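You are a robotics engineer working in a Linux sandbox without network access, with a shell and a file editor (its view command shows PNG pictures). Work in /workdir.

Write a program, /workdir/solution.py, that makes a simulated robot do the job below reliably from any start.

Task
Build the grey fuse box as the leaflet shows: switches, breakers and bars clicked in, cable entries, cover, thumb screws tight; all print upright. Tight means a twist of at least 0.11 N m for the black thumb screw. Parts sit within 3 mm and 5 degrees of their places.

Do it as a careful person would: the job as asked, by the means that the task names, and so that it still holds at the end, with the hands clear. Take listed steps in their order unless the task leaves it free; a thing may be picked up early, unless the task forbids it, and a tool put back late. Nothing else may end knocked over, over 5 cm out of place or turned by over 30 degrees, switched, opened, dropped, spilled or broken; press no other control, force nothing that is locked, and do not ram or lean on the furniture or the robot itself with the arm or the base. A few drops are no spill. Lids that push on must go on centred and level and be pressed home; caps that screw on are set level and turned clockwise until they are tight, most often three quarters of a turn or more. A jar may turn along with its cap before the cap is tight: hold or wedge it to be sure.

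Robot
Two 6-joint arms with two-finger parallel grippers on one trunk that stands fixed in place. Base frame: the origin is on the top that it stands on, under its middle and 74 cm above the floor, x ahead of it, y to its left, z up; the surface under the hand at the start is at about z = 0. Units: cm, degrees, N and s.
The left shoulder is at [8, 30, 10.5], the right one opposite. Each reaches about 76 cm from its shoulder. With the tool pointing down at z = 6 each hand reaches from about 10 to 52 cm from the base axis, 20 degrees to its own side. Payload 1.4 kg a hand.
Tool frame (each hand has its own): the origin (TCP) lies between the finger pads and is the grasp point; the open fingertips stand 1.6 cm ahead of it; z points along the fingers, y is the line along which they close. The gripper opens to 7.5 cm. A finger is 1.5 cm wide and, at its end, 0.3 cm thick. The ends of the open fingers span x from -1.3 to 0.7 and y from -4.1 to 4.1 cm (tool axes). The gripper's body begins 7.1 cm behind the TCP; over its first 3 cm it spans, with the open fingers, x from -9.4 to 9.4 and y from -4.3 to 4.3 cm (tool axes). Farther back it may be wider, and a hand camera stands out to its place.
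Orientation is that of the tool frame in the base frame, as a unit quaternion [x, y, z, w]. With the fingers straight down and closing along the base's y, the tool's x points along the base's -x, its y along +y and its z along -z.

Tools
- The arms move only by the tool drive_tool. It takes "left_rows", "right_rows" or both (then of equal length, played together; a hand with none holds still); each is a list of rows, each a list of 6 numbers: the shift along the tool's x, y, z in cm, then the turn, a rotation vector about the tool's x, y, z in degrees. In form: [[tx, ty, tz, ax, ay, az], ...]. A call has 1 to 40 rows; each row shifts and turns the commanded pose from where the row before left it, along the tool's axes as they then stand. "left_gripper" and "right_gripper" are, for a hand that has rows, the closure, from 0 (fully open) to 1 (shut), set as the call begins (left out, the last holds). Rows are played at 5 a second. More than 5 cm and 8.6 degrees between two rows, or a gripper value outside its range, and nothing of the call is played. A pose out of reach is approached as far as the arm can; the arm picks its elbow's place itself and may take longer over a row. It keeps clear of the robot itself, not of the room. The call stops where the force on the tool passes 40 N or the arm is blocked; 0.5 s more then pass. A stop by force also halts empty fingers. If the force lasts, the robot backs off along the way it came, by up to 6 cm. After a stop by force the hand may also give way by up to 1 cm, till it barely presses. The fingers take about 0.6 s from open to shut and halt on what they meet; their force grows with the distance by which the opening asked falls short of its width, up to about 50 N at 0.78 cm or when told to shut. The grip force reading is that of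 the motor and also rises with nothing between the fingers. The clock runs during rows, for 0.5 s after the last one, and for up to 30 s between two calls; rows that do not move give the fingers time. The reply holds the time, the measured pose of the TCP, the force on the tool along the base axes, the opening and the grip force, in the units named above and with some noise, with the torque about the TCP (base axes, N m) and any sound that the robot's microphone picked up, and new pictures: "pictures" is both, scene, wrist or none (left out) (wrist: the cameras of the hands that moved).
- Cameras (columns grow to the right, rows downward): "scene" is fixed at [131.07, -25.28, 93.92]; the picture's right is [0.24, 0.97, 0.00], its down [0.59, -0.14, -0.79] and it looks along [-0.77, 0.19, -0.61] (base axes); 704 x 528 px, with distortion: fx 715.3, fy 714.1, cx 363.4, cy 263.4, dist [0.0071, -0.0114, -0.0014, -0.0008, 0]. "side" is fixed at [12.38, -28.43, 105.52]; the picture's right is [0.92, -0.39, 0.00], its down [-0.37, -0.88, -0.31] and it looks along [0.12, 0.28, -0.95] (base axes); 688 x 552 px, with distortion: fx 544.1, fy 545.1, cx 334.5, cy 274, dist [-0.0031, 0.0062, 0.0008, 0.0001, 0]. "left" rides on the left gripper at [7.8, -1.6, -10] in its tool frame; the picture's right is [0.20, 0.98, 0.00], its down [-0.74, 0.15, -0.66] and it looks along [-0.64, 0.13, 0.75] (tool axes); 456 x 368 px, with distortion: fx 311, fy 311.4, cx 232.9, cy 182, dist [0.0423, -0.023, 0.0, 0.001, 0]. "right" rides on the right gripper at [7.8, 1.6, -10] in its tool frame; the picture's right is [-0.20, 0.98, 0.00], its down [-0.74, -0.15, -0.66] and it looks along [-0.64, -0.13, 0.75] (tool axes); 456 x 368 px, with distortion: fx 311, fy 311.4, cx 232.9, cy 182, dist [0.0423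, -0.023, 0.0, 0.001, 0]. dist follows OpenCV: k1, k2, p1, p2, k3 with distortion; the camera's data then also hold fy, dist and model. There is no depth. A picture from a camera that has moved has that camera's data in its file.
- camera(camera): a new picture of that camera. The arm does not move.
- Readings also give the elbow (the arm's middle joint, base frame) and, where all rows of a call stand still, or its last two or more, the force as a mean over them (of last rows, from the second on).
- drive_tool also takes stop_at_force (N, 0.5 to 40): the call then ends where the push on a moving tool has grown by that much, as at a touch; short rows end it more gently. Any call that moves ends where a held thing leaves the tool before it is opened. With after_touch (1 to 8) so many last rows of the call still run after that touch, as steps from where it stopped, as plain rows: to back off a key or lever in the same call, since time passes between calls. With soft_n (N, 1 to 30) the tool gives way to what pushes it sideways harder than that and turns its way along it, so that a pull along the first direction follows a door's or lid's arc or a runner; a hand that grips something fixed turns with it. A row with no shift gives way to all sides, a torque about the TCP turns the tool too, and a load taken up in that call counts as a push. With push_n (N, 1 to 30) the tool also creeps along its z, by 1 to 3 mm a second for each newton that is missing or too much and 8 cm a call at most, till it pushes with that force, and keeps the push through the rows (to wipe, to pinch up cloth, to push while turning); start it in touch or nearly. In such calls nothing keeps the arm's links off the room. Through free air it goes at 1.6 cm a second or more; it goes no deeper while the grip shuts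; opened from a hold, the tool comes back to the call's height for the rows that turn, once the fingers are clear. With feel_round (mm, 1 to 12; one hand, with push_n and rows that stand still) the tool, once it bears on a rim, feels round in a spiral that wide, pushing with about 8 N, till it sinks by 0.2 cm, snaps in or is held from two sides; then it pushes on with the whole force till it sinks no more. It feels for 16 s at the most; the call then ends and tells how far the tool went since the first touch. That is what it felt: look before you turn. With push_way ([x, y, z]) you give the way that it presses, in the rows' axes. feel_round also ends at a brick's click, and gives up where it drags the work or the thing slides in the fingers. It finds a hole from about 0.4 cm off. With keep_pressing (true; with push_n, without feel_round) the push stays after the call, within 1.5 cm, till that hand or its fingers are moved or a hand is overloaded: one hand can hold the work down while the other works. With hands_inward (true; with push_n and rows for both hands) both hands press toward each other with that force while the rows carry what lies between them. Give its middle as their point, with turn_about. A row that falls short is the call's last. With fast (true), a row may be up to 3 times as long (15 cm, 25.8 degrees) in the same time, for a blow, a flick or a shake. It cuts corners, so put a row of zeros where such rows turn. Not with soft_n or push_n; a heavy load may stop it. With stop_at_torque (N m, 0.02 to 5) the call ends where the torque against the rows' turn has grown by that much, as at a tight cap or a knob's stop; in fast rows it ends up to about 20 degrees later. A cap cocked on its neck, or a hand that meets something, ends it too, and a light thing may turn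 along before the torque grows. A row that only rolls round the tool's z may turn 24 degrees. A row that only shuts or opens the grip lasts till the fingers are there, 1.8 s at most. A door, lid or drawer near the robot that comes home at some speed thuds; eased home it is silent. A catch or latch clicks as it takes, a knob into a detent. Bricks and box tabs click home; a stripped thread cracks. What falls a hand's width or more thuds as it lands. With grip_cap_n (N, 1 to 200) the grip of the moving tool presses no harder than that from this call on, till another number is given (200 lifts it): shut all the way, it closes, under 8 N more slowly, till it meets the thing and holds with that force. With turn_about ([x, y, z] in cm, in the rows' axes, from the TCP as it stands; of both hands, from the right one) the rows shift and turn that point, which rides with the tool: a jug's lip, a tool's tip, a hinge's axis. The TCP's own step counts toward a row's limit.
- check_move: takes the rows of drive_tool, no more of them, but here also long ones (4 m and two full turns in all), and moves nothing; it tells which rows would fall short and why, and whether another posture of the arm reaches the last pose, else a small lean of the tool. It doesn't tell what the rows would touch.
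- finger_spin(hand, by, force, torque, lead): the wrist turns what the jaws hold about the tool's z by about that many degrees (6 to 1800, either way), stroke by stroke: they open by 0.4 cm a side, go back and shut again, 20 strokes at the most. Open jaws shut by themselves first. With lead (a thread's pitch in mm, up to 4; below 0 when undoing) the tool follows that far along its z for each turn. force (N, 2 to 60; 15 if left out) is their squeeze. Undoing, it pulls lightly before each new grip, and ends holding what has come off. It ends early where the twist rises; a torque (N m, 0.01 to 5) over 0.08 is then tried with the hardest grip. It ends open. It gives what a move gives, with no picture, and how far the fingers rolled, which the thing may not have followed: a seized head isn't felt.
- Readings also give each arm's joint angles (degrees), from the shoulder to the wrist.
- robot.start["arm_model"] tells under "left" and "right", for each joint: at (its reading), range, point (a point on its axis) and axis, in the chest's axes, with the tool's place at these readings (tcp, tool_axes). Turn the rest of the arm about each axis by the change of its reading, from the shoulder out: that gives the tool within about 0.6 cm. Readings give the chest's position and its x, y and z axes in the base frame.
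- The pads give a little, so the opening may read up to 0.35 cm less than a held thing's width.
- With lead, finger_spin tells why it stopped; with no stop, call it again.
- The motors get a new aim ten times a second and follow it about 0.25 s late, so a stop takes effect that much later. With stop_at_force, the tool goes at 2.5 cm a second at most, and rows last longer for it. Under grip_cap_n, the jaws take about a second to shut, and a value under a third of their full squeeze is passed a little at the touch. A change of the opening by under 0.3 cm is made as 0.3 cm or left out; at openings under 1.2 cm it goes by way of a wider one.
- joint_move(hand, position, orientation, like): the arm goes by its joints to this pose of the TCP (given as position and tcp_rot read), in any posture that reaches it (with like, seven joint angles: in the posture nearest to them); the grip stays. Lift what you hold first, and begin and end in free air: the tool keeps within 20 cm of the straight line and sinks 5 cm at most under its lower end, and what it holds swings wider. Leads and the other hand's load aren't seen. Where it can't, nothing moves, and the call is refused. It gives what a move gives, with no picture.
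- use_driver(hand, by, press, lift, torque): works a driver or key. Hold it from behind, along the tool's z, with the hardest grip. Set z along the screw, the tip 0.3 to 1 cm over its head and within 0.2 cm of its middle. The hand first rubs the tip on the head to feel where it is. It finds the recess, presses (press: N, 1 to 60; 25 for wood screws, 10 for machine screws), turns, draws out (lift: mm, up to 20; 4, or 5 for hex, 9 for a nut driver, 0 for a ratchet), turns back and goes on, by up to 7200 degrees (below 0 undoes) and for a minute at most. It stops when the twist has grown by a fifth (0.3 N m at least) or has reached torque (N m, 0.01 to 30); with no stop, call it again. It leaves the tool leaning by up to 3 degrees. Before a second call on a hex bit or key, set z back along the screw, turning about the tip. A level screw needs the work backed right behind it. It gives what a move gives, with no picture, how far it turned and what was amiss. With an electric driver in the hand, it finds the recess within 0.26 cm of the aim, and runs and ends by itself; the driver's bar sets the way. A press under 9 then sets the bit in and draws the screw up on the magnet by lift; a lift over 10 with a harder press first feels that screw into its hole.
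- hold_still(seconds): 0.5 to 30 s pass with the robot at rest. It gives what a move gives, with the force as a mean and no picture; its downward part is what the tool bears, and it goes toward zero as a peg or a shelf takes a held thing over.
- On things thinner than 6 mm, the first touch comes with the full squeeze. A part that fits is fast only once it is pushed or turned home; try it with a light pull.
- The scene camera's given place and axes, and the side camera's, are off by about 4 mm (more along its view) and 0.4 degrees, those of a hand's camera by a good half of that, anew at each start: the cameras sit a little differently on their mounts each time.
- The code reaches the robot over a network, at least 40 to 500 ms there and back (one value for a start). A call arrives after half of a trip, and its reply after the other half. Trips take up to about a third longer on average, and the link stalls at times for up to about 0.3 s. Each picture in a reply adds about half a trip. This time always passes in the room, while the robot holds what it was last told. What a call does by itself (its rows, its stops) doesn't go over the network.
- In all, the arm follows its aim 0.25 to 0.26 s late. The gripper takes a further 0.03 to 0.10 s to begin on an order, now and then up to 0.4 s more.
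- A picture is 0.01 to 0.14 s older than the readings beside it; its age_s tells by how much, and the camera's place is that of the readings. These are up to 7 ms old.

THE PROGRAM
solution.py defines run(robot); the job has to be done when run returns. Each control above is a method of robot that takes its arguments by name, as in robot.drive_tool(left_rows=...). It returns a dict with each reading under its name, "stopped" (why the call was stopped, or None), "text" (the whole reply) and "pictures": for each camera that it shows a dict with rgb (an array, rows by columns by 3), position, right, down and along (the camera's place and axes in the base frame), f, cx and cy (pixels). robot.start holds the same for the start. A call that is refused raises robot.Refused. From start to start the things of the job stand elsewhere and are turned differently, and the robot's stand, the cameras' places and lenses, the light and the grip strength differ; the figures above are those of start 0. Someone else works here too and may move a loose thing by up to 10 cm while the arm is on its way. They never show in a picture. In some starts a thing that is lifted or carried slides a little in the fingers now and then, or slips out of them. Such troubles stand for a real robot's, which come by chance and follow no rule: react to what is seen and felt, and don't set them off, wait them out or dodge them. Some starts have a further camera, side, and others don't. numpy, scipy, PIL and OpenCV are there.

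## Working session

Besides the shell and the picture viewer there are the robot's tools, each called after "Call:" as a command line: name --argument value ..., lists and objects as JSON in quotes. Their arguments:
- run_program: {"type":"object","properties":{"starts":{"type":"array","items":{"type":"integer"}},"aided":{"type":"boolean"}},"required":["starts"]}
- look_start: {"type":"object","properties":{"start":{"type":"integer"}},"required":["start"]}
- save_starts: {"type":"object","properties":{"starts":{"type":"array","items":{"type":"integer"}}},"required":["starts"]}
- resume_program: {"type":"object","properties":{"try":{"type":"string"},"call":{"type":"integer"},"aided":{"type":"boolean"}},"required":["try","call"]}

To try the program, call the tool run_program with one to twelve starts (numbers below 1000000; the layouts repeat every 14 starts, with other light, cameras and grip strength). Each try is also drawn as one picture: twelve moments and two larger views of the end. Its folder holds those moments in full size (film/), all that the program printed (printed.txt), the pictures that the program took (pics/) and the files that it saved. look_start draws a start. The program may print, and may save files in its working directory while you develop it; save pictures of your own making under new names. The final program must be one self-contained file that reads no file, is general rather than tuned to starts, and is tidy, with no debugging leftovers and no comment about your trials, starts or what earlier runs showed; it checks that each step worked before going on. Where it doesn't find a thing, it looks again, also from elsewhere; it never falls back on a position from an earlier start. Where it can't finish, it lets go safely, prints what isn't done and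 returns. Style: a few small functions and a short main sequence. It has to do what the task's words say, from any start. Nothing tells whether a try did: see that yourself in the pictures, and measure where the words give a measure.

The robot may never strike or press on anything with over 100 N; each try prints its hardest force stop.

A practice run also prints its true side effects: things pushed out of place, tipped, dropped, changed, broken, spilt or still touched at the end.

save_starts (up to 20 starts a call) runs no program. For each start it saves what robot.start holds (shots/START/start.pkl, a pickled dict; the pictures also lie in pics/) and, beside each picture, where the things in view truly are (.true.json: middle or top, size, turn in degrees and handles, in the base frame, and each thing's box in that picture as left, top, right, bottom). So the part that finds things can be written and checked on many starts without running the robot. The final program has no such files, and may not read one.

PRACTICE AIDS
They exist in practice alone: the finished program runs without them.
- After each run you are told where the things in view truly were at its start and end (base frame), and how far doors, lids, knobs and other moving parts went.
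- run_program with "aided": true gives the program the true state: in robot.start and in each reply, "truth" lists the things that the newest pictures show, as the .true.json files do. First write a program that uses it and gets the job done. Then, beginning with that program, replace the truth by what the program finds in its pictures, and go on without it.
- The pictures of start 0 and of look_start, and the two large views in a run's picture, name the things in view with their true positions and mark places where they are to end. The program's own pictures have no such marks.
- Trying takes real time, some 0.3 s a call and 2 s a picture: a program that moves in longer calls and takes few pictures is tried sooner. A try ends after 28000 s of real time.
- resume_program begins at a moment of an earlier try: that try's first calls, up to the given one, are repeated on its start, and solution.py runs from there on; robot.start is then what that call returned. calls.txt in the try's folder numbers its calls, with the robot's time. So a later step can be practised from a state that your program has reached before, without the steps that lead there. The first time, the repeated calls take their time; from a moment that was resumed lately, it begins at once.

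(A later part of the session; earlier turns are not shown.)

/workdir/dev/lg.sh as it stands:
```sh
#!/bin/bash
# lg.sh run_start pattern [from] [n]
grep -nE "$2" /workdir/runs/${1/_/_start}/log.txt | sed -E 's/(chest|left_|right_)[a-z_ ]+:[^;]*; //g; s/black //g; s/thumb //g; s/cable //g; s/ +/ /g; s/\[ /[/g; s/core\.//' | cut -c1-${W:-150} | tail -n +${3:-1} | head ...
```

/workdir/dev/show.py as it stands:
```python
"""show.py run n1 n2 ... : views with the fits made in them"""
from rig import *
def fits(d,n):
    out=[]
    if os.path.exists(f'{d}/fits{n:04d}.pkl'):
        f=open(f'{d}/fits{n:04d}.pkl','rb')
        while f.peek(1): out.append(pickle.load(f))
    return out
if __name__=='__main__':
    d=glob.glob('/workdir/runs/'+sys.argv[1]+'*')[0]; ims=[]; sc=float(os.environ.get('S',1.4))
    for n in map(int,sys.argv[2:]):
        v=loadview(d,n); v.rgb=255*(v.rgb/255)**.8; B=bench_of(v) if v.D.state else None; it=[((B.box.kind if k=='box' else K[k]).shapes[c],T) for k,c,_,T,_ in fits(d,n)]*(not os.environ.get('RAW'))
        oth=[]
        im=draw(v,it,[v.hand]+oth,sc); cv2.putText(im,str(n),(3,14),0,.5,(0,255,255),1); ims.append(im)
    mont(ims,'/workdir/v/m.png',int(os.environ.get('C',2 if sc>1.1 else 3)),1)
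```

```bash
cd /workdir; W=175 dev/lg.sh 024_374 "." 1313 50
```

```text
1313: lowered [0.59 0.11 2.6 -0.74 -0.64 -0.12]
1314: #2502 2383s l1 [0.05 -0.02 -0.6 ] at [27.12 6.08 7.21] F [-2.7 3.6 15.5] w 1.32 
1315: #2503 2384s l1 [0.05 -0.06 -0.59] at [27.17 6.11 7.22] F [-3.6 4.5 11.9] w 1.32 
1316: #2504 2385s l1 [-0.05 0.15 1.17] at [27.19 6.11 7.18] F [-2.8 1.7 19. ] w 1.32 
1317: v2505 fit entry 0.64 at [26.74 4.72 6.03] moved [0. -0. -0.] [0.1 0. 0. ] TRUE cab [26.7, 4.8, 6.1] y90 t178
1318: v2505 fit box 0.50 at [36.13 0.16 5.36] moved [0.01 0.02 0.01] [0. 0. 0.] TRUE grey fuse [36.1, 0.1, 4.2] y-90 t0
1319: #2506 2388s l1 [-0.3 0.04 -0.39] at [27.2 6.07 7.2 ] F [-2.2 1.5 17.8] w 1.32 
1320: #2507 2389s l1 [-0.28 0.04 -0.39] at [27.19 6.04 7.22] F [-2.2 1.7 13.6] w 1.32 
1321: #2508 2390s l1 [-0.26 0.04 -0.38] at [27.19 6.02 7.24] F [-3.3 3.3 11.9] w 1.32 
1322: #2509 2392s l1 [0.78 -0.13 1.05] at [27.2 6.03 7.21] F [-2.3 0.9 18.7] w 1.32 
1323: #2510 2393s l1 [-0.27 0.02 -0.63] at [27.28 5.85 7.26] F [-1.9 2. 14. ] w 1.32 
1324: #2511 2394s l1 [-0.14 -0.02 -0.61] at [27.25 5.75 7.28] F [-1.5 1.9 10.1] w 1.32 
1325: #2512 2395s l1 [0.08 0.02 1.14] at [27.32 5.76 7.26] F [-0.5 1.2 16.3] w 1.32 
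1326: #2513 2396s l1 [-0.36 -0.03 -0.24] at [27.26 5.64 7.22] F [-2.3 4.3 14.7] w 1.32 
1327: #2514 2397s l1 [-0.23 0.04 -0.26] at [27.3 5.65 7.23] F [-1.1 0.5 14.2] w 1.32 
1328: #2515 2398s l1 [0.47 -0.04 0.5 ] at [27.29 5.65 7.23] F [3.2 -6.2 17.4] w 1.32 
1329: #2516 2400s l5 [-0.36 -0.03 1.12] at [27.19 6.04 7.12] F [-1.3 -1.5 25.5] w 1.32 
1330: v2517 fit entry 0.64 at [26.74 4.66 5.98] moved [-0. 0.01 0.01] [0.3 -0. 0. ] TRUE cab [26.7, 4.7, 6.1] y90 t178
1331: v2517 fit box 0.49 at [36.09 0.14 5.27] moved [-0.04 -0.02 -0.09] [-0.1 0.2 -0.1] TRUE grey fuse [36.1, 0.1, 4.2] y-90 t0
1332: #2518 2403s l1 [-0.21 0.03 0.63] at [27.14 6.09 6.99] F [-1.2 -1.4 29.2] w 1.32 
1333: #2519 2404s l1 [-0.22 0.04 0.6 ] at [27.12 5.98 6.75] F [-1.8 -0.6 28.3] w 1.34 
1334: #2520 2405s l1 [-0.24 0.06 0.72] at [27.16 5.67 6.1 ] F [-1.8 -0.8 31. ] w 1.32 
1335: #2521 2406s l1 [-0.17 0.07 0.77] at [27.1 5.68 5.79] F [-0.4 1. 33. ] w 1.32 
1336: #2522 2407s l1 [0.38 -0.29 -1.43] at [27.22 5.53 6.24] F [-1.9 3.5 25.8] w 1.32 
1337: lowered [0.01 -0.06 1.71 -0.57 -0.41 0.36]
1338: #2523 2408s l1 [0.04 -0.02 -0.6 ] at [27.26 5.56 6.25] F [-2.2 3. 23. ] w 1.32 
1339: #2524 2409s l1 [0.01 -0.06 -0.59] at [27.28 5.55 6.27] F [-2.9 2.4 20.3] w 1.32 
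1340: #2525 2410s l1 [-0.01 0.13 1.16] at [27.28 5.55 6.24] F [-3.2 2.3 25.4] w 1.32 
1341: #2526 2411s l1 [0.05 -0.05 -0.66] at [27.28 5.55 6.26] F [-2.1 1.1 21.6] w 1.32 
1342: #2527 2412s l1 [0.05 -0.05 -0.65] at [27.28 5.55 6.28] F [-3.4 4.1 17.9] w 1.32 
1343: #2528 2413s l1 [-0.06 0.08 1.27] at [27.27 5.52 6.24] F [-1.2 1.7 26.2] w 1.32 
1344:Trouble: the entry does not go in
1345: #2529 2414s l1 [0.04 -0.02 -0.5 ] at [27.3 5.55 6.26] F [-2.8 1.8 22.9] w 1.32 
1346: #2530 2415s l1 [0.02 -0.04 -0.49] at [27.3 5.55 6.26] F [-2.6 3.2 20.5] w 1.32 
1347: #2531 2416s l1 [0.02 -0.04 -0.49] at [27.31 5.56 6.28] F [-2.6 3.2 17.8] w 1.32 
1348: #2532 2417s l1 [-0. 0.1 1.43] at [27.24 5.63 6.16] F [0.2 -2.7 27. ] w 1.32 
1349: #2533 2423s l21 [16.34 21.82 1.69] at [29.25 25.52 7.12] F [-4.4 -3.6 -1.1] w 1.32 heard: pop stopped in row 21 (left hand): the force on the tool passed its limit at 45
1350: #2534 2424s l3 [0. 0. 0.] {'grip_cap_n': 200, 'left_gripper': 0.6933333333333334} at [29.55 25.35 7.27] F [-1.6 -2.6 1.3] w 2.27 
1351: #2535 2426s l4 [0.28 0.03 -4.5 ] at [29.02 27.56 10.89] F [-0.4 -0.4 -1.6] w 2.3 
1352: #2537 2429s l7 [15.44 -19.03 -1.39] at [35.91 6.95 23.56] F [-5.4 1.3 -3.4] w 2.3 
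1353: #2538 2430s l3 [0. 0. 0.] {'grip_cap_n': 200, 'left_gripper': 0.0} at [35.94 6.94 23.6 ] F [-1.7 0.2 -1.3] w 7.48 
1354: v2539 fit box 0.04 at [36.18 0.2 5.33] moved [0.13 0.06 -0. ] [-0. -0. -0.1] TRUE grey fuse [34.4, 18.4, 4.2] y-97 t0
1355: #2541 2435s l6 [7.52 6.36 3.99] at [26.69 1.4 21.43] F [2.7 -1.6 1.5] w 7.48 
1356: v2542 fit box 0.23 at [33.63 9.89 5.3 ] moved [-2.42 9.75 -0.03] [-0.1 -0.4 -6.9] TRUE grey fuse [34.4, 18.4, 4.2] y-97 t0
1357: #2544 2442s l7 [-5.94 8.23 -2.27] at [28.33 11.53 19.28] F [-0.2 -1.2 1. ] w 7.48 
1358: v2545 fit box 0.09 at [36.21 0.21 5.16] moved [0.16 0.07 -0.17] [0.3 -0.5 0.8] TRUE grey fuse [34.4, 18.4, 4.2] y-97 t0
1359:Trouble: the fuse box is not to be found
1360: #2547 2450s l10 [-3.2 -9.93 -0.42] at [36.12 6.53 23.65] F [-6.4 1.1 -5. ] w 7.48 
1361: v2548 fit box 0.03 at [36.24 0.1 5.34] moved [0.19 -0.04 0.01] [0. 0.1 0.2] TRUE grey fuse [34.4, 18.4, 4.2] y-97 t0
1362: #2550 2455s l6 [7.18 6.7 3.97] at [26.68 1.4 21.33] F [2.2 -2.7 2.4] w 7.48 
```

```bash
cd /workdir; for s in 368 369 370 371 372 373 374 375 376 377; do echo "== $s"; awk '/lowered/{gsub(/[][]/," "); printf "%s ", $4} /pressed/{printf "P%s ", substr($2,1,1)} /Trouble/{printf "<%s> ", substr($0,10,28)} /^DONE/{printf "|%s %s| ", $2, $NF}' runs/024_start$s/log.txt | cut -c1-1100; echo; done
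```

```text
== 368
0.01 PT |switch 187s| <the switch has moved> <a part slipped from the fing> 0.06 PT |switch 471s| 0.56 PT |breaker 543s| 0.59 PT |breaker 621s| 0.59 PT |breaker 695s| 0.6 PT |breaker 769s| 0.54 PT |breaker 940s| <no clear place to look from> 0.17 PT |neutral 1268s| 0.77 PF 0.5 PF 0.59 PF 0.3 PT |earth 1703s| -0.04 PF |cable 1803s| 0.05 PF |cable 1904s| <the cover is not rightly in > 1.78 2.58 2.64 0.17 PF |cover 2075s| <the fingers met something be> <the hand is too near the rob> <the fingers met something be> <the thumb screw is not right> <the thumb screw is not right> <the fingers met something be> <the fingers met something be> <the thumb screw has moved> |thumb 3001s| <no thumb screw is to be foun> <no thumb screw is to be foun> 

== 369
0.05 PT |switch 184s| 0.07 PT |switch 251s| 0.52 PT |breaker 320s| 0.6 PT |breaker 390s| 0.6 PT |breaker 458s| 0.51 PT |breaker 533s| 0.58 PT |breaker 609s| 0.46 PT |neutral 1012s| <a part slipped from the fing> 0.39 PT |earth 1401s| 0.02 PF |cable 1565s| -0.11 PF |cable 1767s| 0.08 PF |cover 1841s| |thumb 2268s| |thumb 2699s| 

== 370
0.04 PT |switch 144s| 0. PT |switch 196s| 0.48 PT |breaker 255s| 0.55 PT |breaker 320s| 0.38 PT |breaker 384s| 0.41 PF 0.35 PT |breaker 471s| <the fuse box is not where it> 0.4 PT |breaker 647s| 0.31 PT |neutral 797s| <the fuse box is not where it> 0.28 PT |earth 1115s| 0.02 PF |cable 1184s| -0.06 PF |cable 1267s| 0.08 PF |cover 1330s| |thumb 1727s| |thumb 2169s| 

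== 371
0.06 PT |switch 250s| 0.07 PT |switch 388s| 0.62 PF 0.24 PT |breaker 460s| 0.75 PF 0.72 PF 0.77 PF 0.76 PF 0.73 PF 0.76 PF <the breaker does not go in> 0.51 PT |breaker 745s| 0.37 PT |breaker 817s| 0.58 PT |breaker 875s| 0.64 PF 0.69 PF 0.71 PF 0.67 PF 0.66 PF 0.76 PF <the breaker does not go in> 0.45 PT |breaker 1204s| 0.2 PT |neutral 1359s| 0.62 PF 0.19 PT |earth 1567s| -0.18 PF |cable 1636s| 2.57 -0.07 PF |cable 1798s| 0.04 PF |cover 1863s| |thumb 2233s| |thumb 2648s| 

== 372
0.07 PT |switch 146s| 0.08 PT |switch 235s| 0.51 PT |breaker 288s| 0.28 PT |breaker 345s| 0.59 PT |breaker 407s| 0.59 PT |breaker 469s| 0.61 PT |breaker 534s| 0.46 PF 0.45 PF 0.59 PF 0.57 PF 0.54 PF 0.61 PF <the neutral bar does not go > 0.24 PT |neutral 979s| 0.25 PT |earth 1133s| <no way to take the cable ent> -0.08 PF |cable 1364s| -0.09 PF |cable 1445s| 0.08 PF |cover 1499s| <the hand is too near the rob> |thumb 1924s| |thumb 2317s| 

== 373
0.04 PT |switch 328s| <the switch is not rightly in> 0.09 PT |switch 526s| 0.51 PT |breaker 592s| 0.61 PT |breaker 648s| 0.63 PT |breaker 710s| 0.47 PT |breaker 775s| 0.58 PT |breaker 840s| 0.01 PT |neutral 996s| 0.58 PF 0.38 PF 0.09 PF 0.64 PF 0.46 PF 0.18 PF <the earth bar does not go in> 0.19 PT |earth 1358s| -0.12 PF |cable 1442s| -0.07 PF |cable 1542s| 0.01 PF |cover 1607s| |thumb 1977s| <the fingers met something be> |thumb 2476s| 

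== 374
0.09 PT |switch 171s| 0.09 PT |switch 366s| 0.56 PT |breaker 443s| 0.53 PT |breaker 505s| 0.61 PT |breaker 578s| 0.62 PT |breaker 652s| 0.57 PT |breaker 810s| 0.44 PF 0.34 PF 0.39 PF 0.44 PF 0.38 PF 0.44 PF <the neutral bar does not go > 0.36 PT |neutral 1209s| <the hand is too near the rob> <the fingers met something be> <the fuse box is not where it> 0.13 PT |earth 1939s| <the hand is too near the rob> 2.63 2.7 2.59 2.58 2.6 1.71 <the cable entry does not go > <the fuse box is not to be fo> <the fuse box is not to be fo> <the fuse box is not to be fo> <the fuse box is not to be fo> <the fuse box is not to be fo> <the fuse box is not to be fo> <the fuse box is not to be fo> <the fuse box is not to be fo> <the fuse box is not to be fo> <the fuse box is not to be fo> <the fuse box is not to be fo> <the fuse box is not to be fo> <the fuse box is not to be fo> <the fuse box is not to be fo> <the fuse box is not to be fo> <the fuse box is not to be fo> <the fuse box is not to be fo> <the fuse box is not to be fo> <the fuse box is not to be fo> <the fuse box is not to be fo> < Trouble(f"t

== 375
0.07 PT |switch 133s| 0.11 PT |switch 272s| 0.53 PT |breaker 332s| 0.59 PT |breaker 388s| 0.56 PT |breaker 447s| 0.59 PT |breaker 506s| 0.46 PT |breaker 599s| 0.47 PF 0.4 PF 0.51 PF 0.38 PF 0.37 PF 0.37 PF <the neutral bar does not go > 0.19 PT |neutral 894s| 0.15 PT |earth 1060s| -0.11 PF |cable 1182s| 0.01 PF |cable 1252s| 0.03 PF |cover 1306s| |thumb 1725s| |thumb 2080s| 

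== 376
0.03 PT |switch 173s| 0.06 PT |switch 220s| 0.6 PT |breaker 269s| 0.5 PT |breaker 315s| 0.57 PT |breaker 367s| 0.56 PT |breaker 418s| 0.53 PT |breaker 472s| 0.15 PT |neutral 582s| 1.05 1.12 0.65 PT |earth 717s| -0.15 PF |cable 791s| -0.06 PF |cable 862s| 0.09 PF |cover 911s| |thumb 1267s| <the fingers met something be> |thumb 1668s| 

== 377
0.05 PT |switch 226s| 0.06 PT |switch 318s| 0.57 PT |breaker 367s| 0.51 PT |breaker 422s| 0.53 PT |breaker 480s| 0.47 PT |breaker 533s| 0.84 0.85 0.87 0.95 1.09 0.71 PF <the breaker does not go in> 0.55 PT |breaker 800s| 0.34 PT |neutral 870s| 0.15 PT |earth 1072s| 0.05 PF |cable 1142s| -0.02 PF |cable 1221s| 0.15 PF |cover 1280s| |thumb 1673s| |thumb 2037s| 
```

```bash
cd /workdir; n=$(grep -n "pressed False" runs/024_start375/log.txt | head -1 | cut -d: -f1); W=165 dev/lg.sh 024_375 "." $((n-24)) 62
```

```text
553: #874 681s l12 [-17.24 -16.18 -0.39] at [41.9 6.16 7.69] F [-0.3 0.6 -0.3] w 6.93 
554: v875 fit blue neutral bar 0.69 at [42.61 5.71 6.78] moved [-0.2 0.01 0.18] [0. -3. -0.] TRUE blue neut [42.2, 5.8, 6.6] y89 t4
555: v875 fit box 0.75 at [36.26 -0.05 5.58] moved [0.26 -0.01 0.25] [0. -0.2 0.1] TRUE grey fuse [36.0, 0.0, 4.2] y-90 t0
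556: #876 682s l1 [-0. -0. 0.7] at [42. 6.25 7.59] F [-1.5 1.3 -1. ] w 6.93 
557: #877 683s l1 [0.02 -0.03 0.66] at [42. 6.29 6.76] F [-4.1 2.9 -1.3] w 6.93 
558: #878 684s l1 [-0.05 -0.07 0.58] at [42.24 6.19 6.12] F [-2.8 0.4 -0.5] w 6.93 
559: #879 685s l1 [0.02 -0.01 0.48] at [42.28 6.19 5.67] F [-2.9 0.6 -0.4] w 6.93 
560: v880 fit blue neutral bar 0.93 at [42.99 5.75 4.74] moved [0.04 -0. 0.05] [0. -5.2 -0.1] TRUE blue neut [42.5, 5.7, 4.6] y89 t1
561: v880 fit box 0.68 at [36.26 0.03 5.62] moved [0. 0.08 0.05] [0. 0.4 0.1] TRUE grey fuse [36.0, 0.0, 4.2] y-90 t0
562: #881 686s l1 [-0.03 0.06 0.35] at [42.42 6.37 5.27] F [-8.3 4.7 -4.4] w 6.93 
563: #882 686s l1 [0.08 -0.1 -0.06] at [42.44 6.21 5.4 ] F [-3.3 1.9 -2.5] w 6.93 
564: #883 687s l1 [0.09 0.06 0.07] at [42.43 6.22 5.37] F [2.5 -2. 0.6] w 6.93 
565: #884 688s l1 [0.08 0.05 0.04] at [42.42 6.22 5.35] F [1. -0.8 0.1] w 6.93 
566: v885 fit blue neutral bar 0.82 at [43.09 5.8 4.28] moved [0.07 0. -0. ] [-0.1 -3.1 0.2] TRUE blue neut [42.6, 5.8, 4.1] y90 t5
567: v885 fit box 0.70 at [36.22 -0.01 5.63] moved [-0.04 -0.04 0. ] [-0.1 -0.1 -0.1] TRUE grey fuse [36.0, 0.0, 4.2] y-90 t0
568: #886 689s l1 [0.07 -0.01 0.52] at [42.2 6.26 4.85] F [3.9 -2.4 1. ] w 6.93 
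569: #887 690s l1 [-0.1 -0.07 0.55] at [42.19 6.2 4.68] F [-3.1 1.6 1.2] w 6.93 
570: #888 691s l1 [-0.12 -0.01 0.38] at [42.29 6.2 4.68] F [-4.4 2.5 1.3] w 6.93 
571: #889 691s l1 [-0.02 -0. 0.38] at [42.28 6.21 4.67] F [3.7 -3.1 6. ] w 6.93 
572: #890 692s l1 [0.34 0.09 -1.14] at [42.16 6.15 4.76] F [8.5 -4.1 2.4] w 6.93 
573: lowered [-0.07 0.13 0.47 -0.5 0.1 -0.27]
574: #891 694s l15 [0.45 0.93 8.36] {'stop_at_force': 14} at [42.11 6.18 4.74] F [-0.7 0.3 0. ] w 6.93 stopped in row 8 (touch) 
575: #892 698s l15 [0.82 1.27 13.05] {'stop_at_force': 24} at [42.05 6.26 4.68] F [2. -0.5 1.3] w 6.93 stopped in row 9 (touch) 
576: #893 703s l15 [1.58 1.33 17.67] {'stop_at_force': 34} at [41.8 6.29 4.73] F [2.1 -1.2 4.3] w 6.93 stopped in row 10 (touch) 
577: pressed False [0.12 0.53 0.41 0.35 -1.01 -0.36]
578: #894 704s l1 [0.01 0.02 -0.6 ] at [41.67 6.27 4.76] F [-10.2 6.8 -1.8] w 6.93 
579: #895 705s l1 [-0.12 0.04 -0.57] at [41.91 6.4 4.87] F [-10. 5. -2.9] w 6.93 
580: #896 706s l1 [0.13 -0.08 -0.46] at [41.79 6.29 4.95] F [-4.2 1.9 -1.9] w 6.93 
581: #897 706s l1 [0.01 0.04 1.41] at [41.85 6.32 4.75] F [-0.6 0.9 2.7] w 6.93 
582: v898 fit blue neutral bar 0.97 at [42.47 5.92 3.56] moved [0.03 -0. -0.03] [0. 0.1 -0. ] TRUE blue neut [42.0, 5.9, 3.4] y89 t8
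583: v898 fit box 0.68 at [36.17 0. 5.6 ] moved [-0.05 0.01 -0.03] [0.2 -0.1 -0.2] TRUE grey fuse [36.0, 0.0, 4.2] y-90 t0
584: #899 707s l1 [-0.19 -0.05 -0.35] at [42.07 6.29 4.75] F [0.4 -1.4 0.8] w 6.93 
585: #900 708s l1 [-0.16 -0.07 -0.69] at [42.15 6.25 4.89] F [-4.2 2.8 -1.5] w 6.93 
586: #901 709s l1 [-0.08 -0.03 -0.54] at [42.24 6.25 5.04] F [2.8 -2.8 -0.1] w 6.93 
587: #902 710s l1 [0.07 0.11 1.27] at [42.22 6.17 4.67] F [-8.6 5.2 -2. ] w 6.93 
588: v903 fit blue neutral bar 0.79 at [42.83 5.76 3.53] moved [-0.03 -0. 0.03] [-0. 0. 0.] TRUE blue neut [42.4, 5.8, 3.4] y89 t8
589: v903 fit box 0.71 at [36.22 0.01 5.59] moved [0.05 0.01 -0.01] [0.1 0. 0.1] TRUE grey fuse [36.0, 0.0, 4.2] y-90 t0
590: #904 711s l1 [-0.1 0.04 0.37] at [42.26 6.22 4.65] F [4.5 -3.2 6. ] w 6.93 
591: #905 712s l1 [-0.05 -0.01 0.35] at [42.25 6.25 4.65] F [3.6 -4.2 6.1] w 6.93 
592: #906 712s l1 [-0.06 -0.04 0.35] at [42.25 6.24 4.64] F [0.1 -2.2 6.8] w 6.93 
593: #907 713s l1 [-0.06 -0.03 0.34] at [42.25 6.23 4.63] F [-10.5 4.9 3.8] w 6.93 
594: #908 714s l1 [0.27 0.11 -1.38] at [42.25 6.27 4.7 ] F [5.1 -3.7 4.1] w 6.93 
595: lowered [0.04 0.06 0.4 0.03 0.05 -0.07]
596: #909 715s l15 [0.29 0.79 8.38] {'stop_at_force': 14} at [42.21 6.26 4.71] F [0.7 0.2 0.2] w 6.93 stopped in row 5 (touch) 
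597: #910 719s l15 [0.89 1.29 13.06] {'stop_at_force': 24} at [42.08 6.26 4.67] F [2.5 -1.2 1.7] w 6.93 stopped in row 9 (touch) 
598: #911 724s l15 [1.41 1.28 17.72] {'stop_at_force': 34} at [41.86 6.28 4.72] F [3.2 -1.6 4.1] w 6.93 stopped in row 10 (touch) 
599: pressed False [0.08 0.49 0.4 0.76 -0.72 -0.28]
600: #912 725s l1 [0.01 0.02 -0.6 ] at [41.81 6.29 4.76] F [-4. 3.1 -1.2] w 6.93 
601: #913 726s l1 [-0.04 0.01 -0.56] at [41.8 6.37 4.93] F [-4. 2.1 -1.3] w 6.93 
602: #914 726s l1 [-0.04 -0.08 -0.4 ] at [41.86 6.29 5.05] F [-1.5 0.3 -1.8] w 6.93 
603: #915 727s l1 [0.09 0.07 1.23] at [41.99 6.32 4.75] F [5.5 -2.5 3.9] w 6.93 
604: v916 fit blue neutral bar 0.98 at [42.59 5.92 3.58] moved [0.02 -0. -0.01] [-0. 0.2 0. ] TRUE blue neut [42.1, 5.9, 3.4] y89 t8
605: v916 fit box 0.75 at [36.2 -0. 5.61] moved [-0.02 -0.01 0.03] [-0. -0. 0.] TRUE grey fuse [36.0, 0.0, 4.2] y-90 t0
606: #917 728s l1 [-0.37 -0. -0.69] at [42.12 6.35 4.74] F [3.6 -3.2 1.1] w 6.93 
607: #918 729s l1 [-0.24 -0.03 -0.7 ] at [42.38 6.36 5.08] F [1.8 -2.2 0.7] w 6.93 
608: #919 730s l1 [0.01 -0.04 -0.35] at [42.56 6.3 5.61] F [8.3 -5.3 1.3] w 6.93 
609: #920 731s l1 [0.18 0.01 0.18] at [42.4 6.27 5.66] F [-1.1 -0.9 -0.9] w 6.93 
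610: v921 fit blue neutral bar 0.82 at [43.01 5.85 4.55] moved [-0.03 0. 0.02] [0. -0.1 -0. ] TRUE blue neut [42.6, 5.9, 4.3] y89 t7
611: v921 fit box 0.76 at [36.2 0.01 5.61] moved [-0. 0.02 -0. ] [0.1 0.1 0.1] TRUE grey fuse [36.0, 0.0, 4.2] y-90 t0
612: #922 732s l1 [-0. 0.01 0.68] at [42.35 6.31 5.13] F [-2.7 1.2 -0.6] w 6.93 
613: #923 733s l1 [-0.03 -0. 0.41] at [42.37 6.28 4.71] F [8.8 -6.1 2.7] w 6.93 
614: #924 733s l1 [-0.03 0.04 0.4 ] at [42.38 6.33 4.65] F [-1.9 1.2 1.6] w 6.93 
```

```bash
cd /workdir; for s in runs/02[0-4]_start*; do awk -v s=${s#runs/} '/ plan /{p=$0; sub(/^ plan /,"",p); n=0} /pressed/{ if (p ~ /bar /) { r=r substr($2,1,1)} } /^DONE|does not go/{ if (p ~ /bar / && r!="") {print s, substr(p,1,70), r}; r=""}' $s/log.txt; done | awk '{print $1,$2,$6,$7,$10,$11,$NF}' | sort -k4,4 | column -c 200
```

```text
bash: column: command not found
```

```bash
cd /workdir; grep -nE "DONE|Trouble|plan |examined|search of|X mouth|sits|tight" runs/024_start368/log.txt | sed -n '/DONE cover/,$p' | sed -E 's/black //g; s/thumb //g; s/ +/ /g' | cut -c1-190 | head -90
```

```text
1049:DONE cover 2075s
1056: examined v1757 screw 0.48 [ 14.49 -32.64 0.96] moved [-0.79 0.04 -0.04] t61 TRUE thu [15.1, -32.6, 0.9] y55 t61
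1057: sits? [43.85 8.85 -6.35 60.72 0.57 1.07]
1058: plan screw c28 r w2.4 (14,-33 t61) T22 SK20 p0.1 | r w2.4 (27,-16 t61) T9 p0.6 | r w2.4 (27,-16 t61) T41 p0.4 | r w2.4 (29,9 t0) T20 p0.4
1076: plan screw c14 r w2.6 (26,-21 t61) T9 p1.0 | r w2.4 (26,-21 t61) T41 p0.4 | r w2.4 (29,9 t0) T20 p0.4
1093: examined v1806 screw 0.82 [ 25.9 -20.29 2.16] moved [-0.23 -0.23 0.01] t61 TRUE thu [26.2, -20.4, 2.1] y25 t61
1094: sits? [27.14 12.87 -5.14 58.54 16.83 11.07]
1095: plan screw c13 l w2.4 (26,-20 t61) T34 p0.2 | l w2.4 (29,10 t0) T30 p0.6
1110:Trouble: the fingers met something beside the screw
1120: examined v1838 screw 0.30 [ 20.79 -26.82 1.97] moved [-0.44 0.65 0.99] t137 TRUE thu [20.3, -26.7, 1.6] y178 t180
1121: sits? [ 35.98 10.81 -3.46 136.64 1.39 2.02]
1122: plan screw c20 l w2.4 (21,-27 t137) T37 p0.4 | l w2.4 (29,32 t61) T39 p0.2 | l w2.4 (29,32 t61) T41 p0.4 | l w2.4 (29,9 t0) T20 p0.4
1127:Trouble: the hand is too near the robot's body
1137: examined v1859 screw 0.60 [ 25.92 -20.52 2.14] moved [-0.97 0.57 -0.25] t62 TRUE thu [26.2, -20.7, 2.1] y-1 t61
1138: sits? [29.88 -2.51 -5.15 61.5 -0.83 2.1 ]
1139: plan screw c17 l w2.4 (26,-21 t62) T33 SK-10 p0.4 | l w2.4 (29,9 t0) T30 p0.6
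1156:Trouble: the fingers met something beside the screw
1166: examined v1935 screw 0.43 [ 20.37 -26.79 1.62] moved [ 0.16 0.66 -0.29] t176 TRUE thu [20.3, -26.7, 1.6] y178 t180
1167: sits? [ 9.41 -36.09 -3.38 132.84 115.98 -0.32]
1168: plan screw c27 r w0.5 (20,-27 t176) T36 p0.4 | r w0.5 (26,26 t93) T47 p0.4 | l w2.4 (26,26 t93) T33 p0.6 | l w2.4 (26,33 t61) T1 p1.0 | l w2.4 (26,33 t61) T41 p0.4 | l w2.4 (29,9 t0) T
1181:Trouble: the screw is not rightly in the fingers
1190: examined v1965 screw 0.64 [ 19.97 -26.66 1.58] moved [-0.09 -0.1 -0.03] t178 TRUE thu [20.3, -26.7, 1.6] y-178 t180
1191: sits? [-36.09 -9.41 -3.42 149.8 -96.75 -0.04]
1192: plan screw c27 r w0.5 (20,-27 t178) T42 p0.6 | r w0.5 (25,34 t93) T47 p0.4 | l w2.4 (25,34 t93) T23 p0.6 | l w2.4 (30,29 t61) T9 p0.6 | l w2.4 (30,29 t61) T41 p0.4 | l w2.4 (29,10 t0) 
1204:Trouble: the screw is not rightly in the fingers
1213: examined v1996 screw 0.37 [ 26.32 -20.58 2.21] moved [-0.28 0.56 -0.07] t58 TRUE thu [26.2, -20.9, 2.1] y-26 t61
1214: sits? [29.7 -2.23 -5.16 58.09 4.2 7.32]
1215: plan screw c16 l w2.4 (26,-21 t58) T34 p0.2 | l w2.4 (29,9 t0) T30 p0.6
1234:Trouble: the fingers met something beside the screw
1244: examined v2031 screw 0.49 [ 26.41 -20.76 2.2 ] moved [-0.49 1.18 -0.22] t59 TRUE thu [26.2, -20.9, 2.1] y-26 t61
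1245: sits? [30.13 -2.3 -5.15 58.87 -1.5 0.85]
1246: plan screw c16 r w2.4 (26,-21 t59) T37 SK-10 p0.2 | r w2.4 (29,9 t0) T20 p0.6
1260:Trouble: the fingers met something beside the screw
1269: examined v2062 screw 0.56 [ 20.19 -26.63 1.6 ] moved [-0.2 -0.01 -0. ] t178 TRUE thu [20.4, -26.7, 1.6] y-178 t180
1270: sits? [-35.93 -9.4 -3.4 48.63 170.99 0.28]
1271: plan screw c27 l w0.5 (20,-27 t178) T48 p0.6 | l w0.5 (30,33 t93) T37 p0.4 | l w2.4 (30,33 t93) T13 p0.6 | l w2.4 (30,33 t61) T19 p0.6 | l w2.4 (30,33 t61) T41 p0.4 | l w2.4 (30,9 t0) 
1275:Trouble: the screw has moved
1285: examined v2087 screw 0.71 [ 26.33 -20.57 2.12] moved [ 0.77 -0.36 -0. ] t62 TRUE thu [26.2, -20.9, 2.1] y-26 t61
1286: sits? [29.92 -2.05 -5.15 62.39 -0.2 3.83]
1287: plan screw c18 r w2.4 (26,-21 t62) T3 p0.6 | r w2.4 (40,-31 t61) T1 p1.0 | r w2.4 (40,-31 t61) T41 p0.4 | r w2.4 (29,9 t0) T20 p0.4
1302: plan screw c14 r w2.6 (40,-31 t61) T0 p0.6 | r w2.4 (40,-31 t61) T41 p0.4 | r w2.4 (29,9 t0) T20 p0.4
1320: examined v2146 screw 0.75 [ 39. -31.33 2.25] moved [-0.22 -0.06 0.09] t56 TRUE thu [26.2, -20.9, 2.1] y-26 t61
1321: sits? [ 39.44 -11.41 -5.16 55.26 11.9 12.37]
1322: plan screw c12 r w2.4 (39,-31 t56) T37 p0.2 | r w2.4 (29,9 t0) T20 p0.4
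1336: plan screw c7 r w2.6 (29,9 t0) T24 p0.4
1358: X mouth [ 0.05 0.06 -0.05] 0.04186974044009517
1378: sits? [ 0.04 0.19 -0.11 -0.22 0.02 -0.12]
1482: tight 2195.743197503925
1485:DONE screw 3001s
1494: examined v2302 screw 0.32 [ 21.03 -26.51 1.02] moved [-0.55 0.66 -0.58] t58 TRUE thu [20.4, -26.7, 1.6] y-178 t180
1495: sits? [ 17.16 -21.36 -6.36 57.71 -2.42 -7.17]
1496: plan screw c17 r w2.4 (21,-27 t58) T3 p0.6 | r w2.4 (26,-23 t61) T1 p1.0 | r w2.4 (26,-23 t61) T41 p0.4 | r w2.4 (43,-9 t0) T20 p0.4
1512: plan screw c14 r w2.5 (26,-20 t61) T2 p1.0 | r w2.4 (26,-20 t61) T41 p0.4 | r w2.4 (43,-9 t0) T20 p0.4
1529: examined v2346 screw 0.47 [ 26.2 -20.4 2.25] moved [-0.05 -0.01 0.11] t56 TRUE thu [25.9, -20.2, 2.8] y159 t180
1530: sits? [18.26 -8.24 -5.16 56.29 -0.74 -0.9 ]
1531: plan screw c11 r w2.4 (26,-20 t56) T36 p0.4 | r w2.4 (43,-9 t0) T20 p0.4
1545: plan screw c7 r w2.5 (43,-9 t0) T16 p0.6
1572: X mouth [ 0.93 0.34 -1.06] 0.0099968273785489
1700: X mouth [ 1.01 0.39 -1.14] 0.016863104349261526
1838: X mouth [ 1.15 0.42 -1.29] 0.027813562869527075
1968: X mouth [ 0.34 0.12 -0.4 ] 0.20987851075258313
1995: search of 5 views: | missing ['screw']
1996: examined v2776 screw 0.42 [42.26 -8.84 8.43] moved [0. 0. 0.] t1 TRUE thu [43.8, -8.7, 9.0] y46 t180
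2022: search of 23 views: screw 0.30 [24.8 -2.6 2.2] t62 | missing []
2029: search of 5 views: | missing ['screw']
2030: examined v2862 screw 0.30 [24.78 -2.64 2.16] moved [0. 0. 0.] t62 TRUE thu [28.8, 9.3, 7.5] y-110 t0
2056: search of 23 views: | missing ['screw']
2082: search of 23 views: | missing ['screw']
2083:Trouble: no screw is to be found
2111: search of 23 views: | missing ['screw']
2137: search of 23 views: | missing ['screw']
2163: search of 23 views: | missing ['screw']
2164:Trouble: no screw is to be found
```

```bash
cd /workdir; cat dev/zoom.py; ls runs/024_start368/v23[04]*.pkl; for s in runs/02[0-4]_start*; do awk -v s=${s#runs/} '/ plan /{p=$0; sub(/^ plan /,"",p); n=0} /pressed/{ if (p ~ /bar /) { r=r substr($2,1,1)} } /^DONE|does not go/{ if (p ~ /bar / && r!="") {print s, substr(p,1,70), r}; r=""}' $s/log.txt; done | awk '{print $7,$10,$NF}' | sort | uniq -c | tr '\n' ';'
```

```text
"""zoom.py run:n[:kindsuffix] ... crops round the last fitted part (or the nearest part of that kind), raw and drawn"""
from show import *
ims=[]; R=int(os.environ.get('R',70))
for a in sys.argv[1:]:
    run,n,*k=a.split(':'); d=glob.glob('/workdir/runs/'+run.replace('_','_start'))[0]; v=loadview(d,int(n)); v.rgb=255*(v.rgb/255)**float(os.environ.get('G',.6)); B=bench_of(v)
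    f=[x for x in fits(d,int(n)) if x[0]!='box']
    if k: p=min([p for p in B.parts if p.kind.name.endswith(k[0])],key=lambda p:norm(v.pixels(p.centre)-(228,110))); it=p.item
    else: it=(K[f[-1][0]].shapes[f[-1][1]],f[-1][3])
    c=v.pixels(carry(it[1],it[0].centre)); sc=160/R
    for items in ([],[it])[:1+(not os.environ.get('RAW'))]:
        im=draw(v,items,[v.hand],sc); im=cv2.getRectSubPix(im,(320,320),tuple(map(float,(c+.5)*sc))); cv2.putText(im,a,(3,14),0,.45,(0,255,255),1); ims.append(im)
mont(ims,'/workdir/v/m.png',4,1)
runs/024_start368/v2302.pkl
runs/024_start368/v2340.pkl
runs/024_start368/v2343.pkl
runs/024_start368/v2346.pkl
      1 (38,11 p0.2 T;      1 (38,2 p0.2 T;      8 w1.0 T0 T;      1 w1.0 T1 T;      3 w1.0 T10 T;      2 w1.0 T19 T;      1 w1.0 T8 T;      2 w1.0 T9 T;      1 w7.1 T10 FFFT;      1 w7.1 T12 FFFFFF;      1 w7.1 T14 FFFFFF;      1 w7.1 T8 T;      2 w7.1 T9 FFFFFF;      1 w7.1 T9 FT;
```

```bash
cd /workdir; ls runs/024_start368/v229*.pkl runs/024_start368/v183*.pkl | tr '\n' ' '; R=50 dev/py dev/zoom.py 024_368:2299:screw 024_368:2302:screw 024_368:2343:screw 024_368:2346:screw 2>&1 | tail -3
```

```text
runs/024_start368/v1831.pkl runs/024_start368/v1835.pkl runs/024_start368/v1838.pkl runs/024_start368/v2294.pkl runs/024_start368/v2299.pkl 
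```

View /workdir/v/m.png

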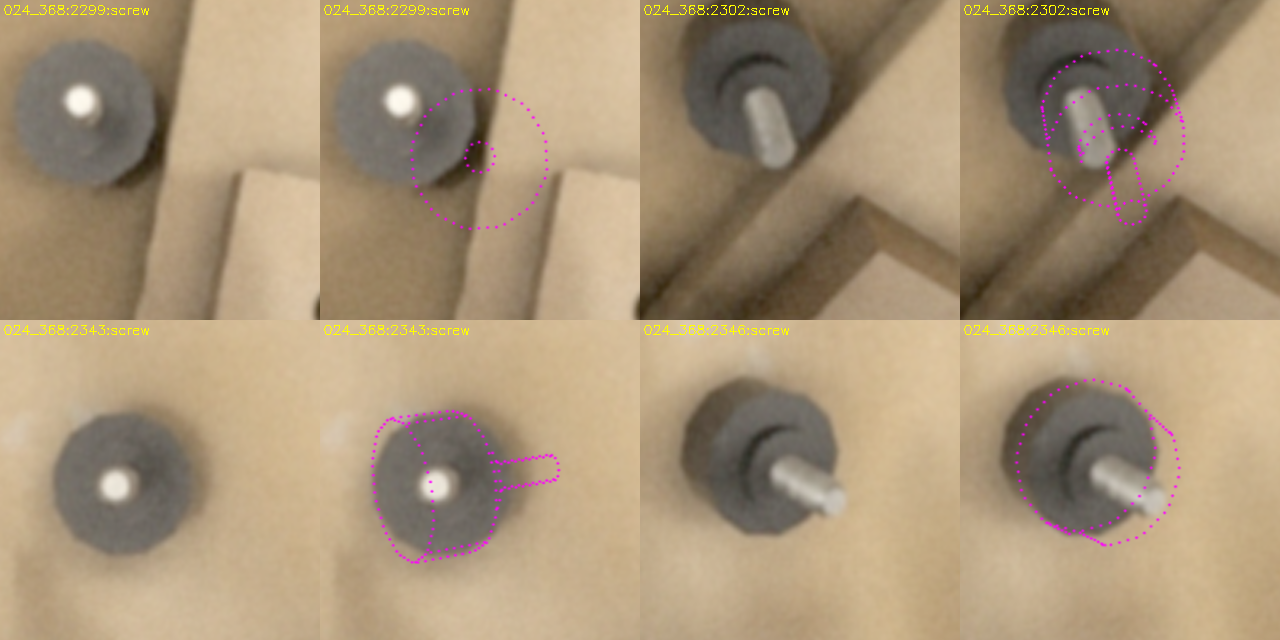

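```bash
cd /workdir; W=170 dev/lg.sh 024_368 "." 1095 16;  W=170 dev/lg.sh 024_368 "." 1168 16; W=170 dev/lg.sh 024_368 "." 1192 13
```

```text
1095: plan screw c13 l w2.4 (26,-20 t61) T34 p0.2 | l w2.4 (29,10 t0) T30 p0.6
1096: #1812 2171s r8 [-12.76 -3.62 -14.96] at [24.24 -35.41 20.9 ] F [1. 2.8 0.3] w 7.47 
1097: #1813 2178s l27 [-63.96 -12.68 11.81] {'left_gripper': 0.52} at [22.41 -18.55 7.44] F [-1.1 1.9 1.3] w 3.6 
1098: v1814 fit screw 0.57 at [26.99 -21.13 2.3 ] moved [1.09 -0.84 0.14] [0.1 -0. 0.7] TRUE thu [26.2, -20.4, 2.1] y25 t61
1099: #1815 2180s l1 [0.13 0.1 0.68] at [22.8 -18.67 6.9 ] F [0. 0.5 0.9] w 3.6 
1100: #1816 2181s l1 [0.15 0.13 0.68] at [23.37 -18.86 6.43] F [0.1 1.7 2.3] w 3.6 
1101: #1817 2182s l1 [0.11 0.14 0.67] at [23.9 -18.91 5.73] F [-1.2 2.9 -0.3] w 3.6 
1102: #1818 2183s l1 [0.1 0.26 0.58] at [24.35 -19.35 5.42] F [-0.7 5.3 -0.6] w 3.6 
1103: #1819 2184s l1 [0.03 0.16 0.58] at [24.53 -19.62 4.97] F [-1.2 3.6 -0.3] w 3.6 
1104: v1820 fit screw 0.52 at [26.88 -21.09 2.39] moved [-0.11 0.04 0.09] [-0.3 -0.1 -2.6] TRUE thu [26.2, -20.4, 2.1] y25 t61
1105: #1821 2186s l1 [0.04 -0.01 0.71] at [24.95 -19.87 4.51] F [-0.3 -8.5 0.8] w 3.6 
1106: #1822 2187s l1 [0.01 -0.1 0.74] at [25.24 -20. 4.17] F [-0.5 -7.9 2.5] w 3.6 
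1107: #1823 2188s l1 [-0.02 -0.13 0.51] at [25.41 -20.12 4.06] F [-2. -1.1 3.6] w 3.6 
1108: #1824 2190s l1 [-0.06 -0.18 0.41] at [25.52 -20.22 4.08] F [-1.6 -6.2 5.1] w 3.6 
1109: #1825 2191s l1 [0.38 0.81 -1.01] at [25.61 -20.27 4.17] F [-0.4 -2.5 1.9] w 3.6 
1110:Trouble: the fingers met something beside the screw
1168: plan screw c27 r w0.5 (20,-27 t176) T36 p0.4 | r w0.5 (26,26 t93) T47 p0.4 | l w2.4 (26,26 t93) T33 p0.6 | l w2.4 (26,33 t61) T1 p1.0 | l w2.4 (26,33 t61) T41 p0.4 
1169: #1942 2346s r16 [-1.37 2.54 -2.95] {'right_gripper': 0.6399999999999999} at [21.86 -28.78 8.37] F [1.7 -3.1 0.4] w 2.7 
1170: v1943 fit screw 0.55 at [20.12 -26.63 1.67] moved [-0.25 0.16 0.05] [0.3 -0.2 0.1] TRUE thu [20.3, -26.7, 1.6] y178 t180
1171: #1944 2348s r1 [-0.09 -0.02 0.76] at [21.91 -28.43 7.79] F [-1.2 -1.1 1.3] w 2.7 
1172: #1945 2349s r1 [-0.05 -0.04 0.54] at [21.84 -28.19 7.35] F [0. -0.3 1.4] w 2.7 
1173: #1946 2350s r1 [-0.01 -0.02 0.57] at [21.91 -27.84 7.06] F [-0.1 -0.1 0.9] w 2.7 
1174: #1947 2351s r1 [-0.11 -0.06 0.69] at [21.8 -27.43 6.52] F [-0.6 -0.5 1.1] w 2.7 
1175: v1948 fit screw 0.54 at [20.06 -26.59 1.76] moved [-0.06 0.04 0.09] [0.2 0.2 0. ] TRUE thu [20.3, -26.7, 1.6] y178 t180
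1176: #1949 2353s r1 [-0.1 0.01 0.72] at [21.97 -26.99 5.91] F [-3.1 1.1 1.2] w 2.7 
1177: #1950 2354s r1 [-0.11 -0.06 0.71] at [21.86 -26.58 5.31] F [-2.1 1.1 0.8] w 2.7 
1178: #1951 2356s r1 [-0.1 0. 0.7] at [21.89 -26.2 4.52] F [1.4 -4. -0.8] w 2.7 
1179: #1952 2357s r1 [0.15 -0.04 -0.14] at [21.86 -26.14 4.64] F [0.2 -0.5 -1.3] w 2.7 
1180: #1953 2358s r3 [0. 0. 0.] {'grip_cap_n': 200, 'right_gripper': 1.0} at [21.85 -26.12 4.68] F [0.8 -1.1 -0.4] w 1.23 
1181:Trouble: the screw is not rightly in the fingers
1182: #1954 2360s r3 [0. 0. 0.] {'grip_cap_n': 200, 'right_gripper': 0.7066666666666667} at [21.84 -26.14 4.69] F [1.1 -0.4 0.5] w 2.25 
1183: #1955 2362s r4 [0.69 -0.04 -4.5 ] at [21.7 -28.64 8.64] F [-1. 3.4 -0.4] w 2.25 
1192: plan screw c27 r w0.5 (20,-27 t178) T42 p0.6 | r w0.5 (25,34 t93) T47 p0.4 | l w2.4 (25,34 t93) T23 p0.6 | l w2.4 (30,29 t61) T9 p0.6 | l w2.4 (30,29 t61) T41 p0.4 
1193: #1974 2395s r27 [-2.96 -4.9 -2.42] {'right_gripper': 0.6399999999999999} at [19.87 -25.39 7.47] F [-0.2 0. 1.8] w 2.67 
1194: v1975 fit screw 0.57 at [20.41 -26.53 1.6 ] moved [0.44 0.13 0.01] [-0.2 -0. -0.2] TRUE thu [20.3, -26.7, 1.6] y-178 t180
1195: #1976 2397s r1 [-0.03 -0.17 0.63] at [20.06 -25.61 6.94] F [-0.3 -0.1 1.4] w 2.67 
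1196: #1977 2398s r1 [0.01 -0.18 0.65] at [20.47 -26.03 6.44] F [-1.3 1.5 0. ] w 2.67 
1197: #1978 2399s r1 [-0.01 -0.14 0.62] at [20.65 -26.46 5.99] F [-1.5 1.9 0.9] w 2.67 
1198: #1979 2400s r1 [-0.04 -0.23 0.59] at [20.94 -26.72 5.5 ] F [-1.3 2. 1.3] w 2.67 
1199: v1980 fit screw 0.54 at [20.36 -26.59 1.59] moved [-0.05 -0.05 -0.01] [-0.1 -0.2 0.1] TRUE thu [20.3, -26.7, 1.6] y-178 t180
1200: #1981 2402s r1 [-0.07 -0.05 0.75] at [21.14 -27.05 4.9 ] F [-1.4 0.9 1.5] w 2.67 
1201: #1982 2403s r1 [-0.03 -0.01 0.79] at [21.24 -27.69 4.31] F [-1.5 0.6 1.2] w 2.67 
1202: #1983 2404s r1 [-0.11 -0.13 0.7 ] at [21.47 -27.99 3.81] F [-0.4 0.7 0.2] w 2.67 
1203: #1984 2406s r3 [0. 0. 0.] {'grip_cap_n': 200, 'right_gripper': 1.0} at [21.46 -28.03 3.82] F [-1.4 1.1 -0.2] w 1.26 
1204:Trouble: the screw is not rightly in the fingers
```

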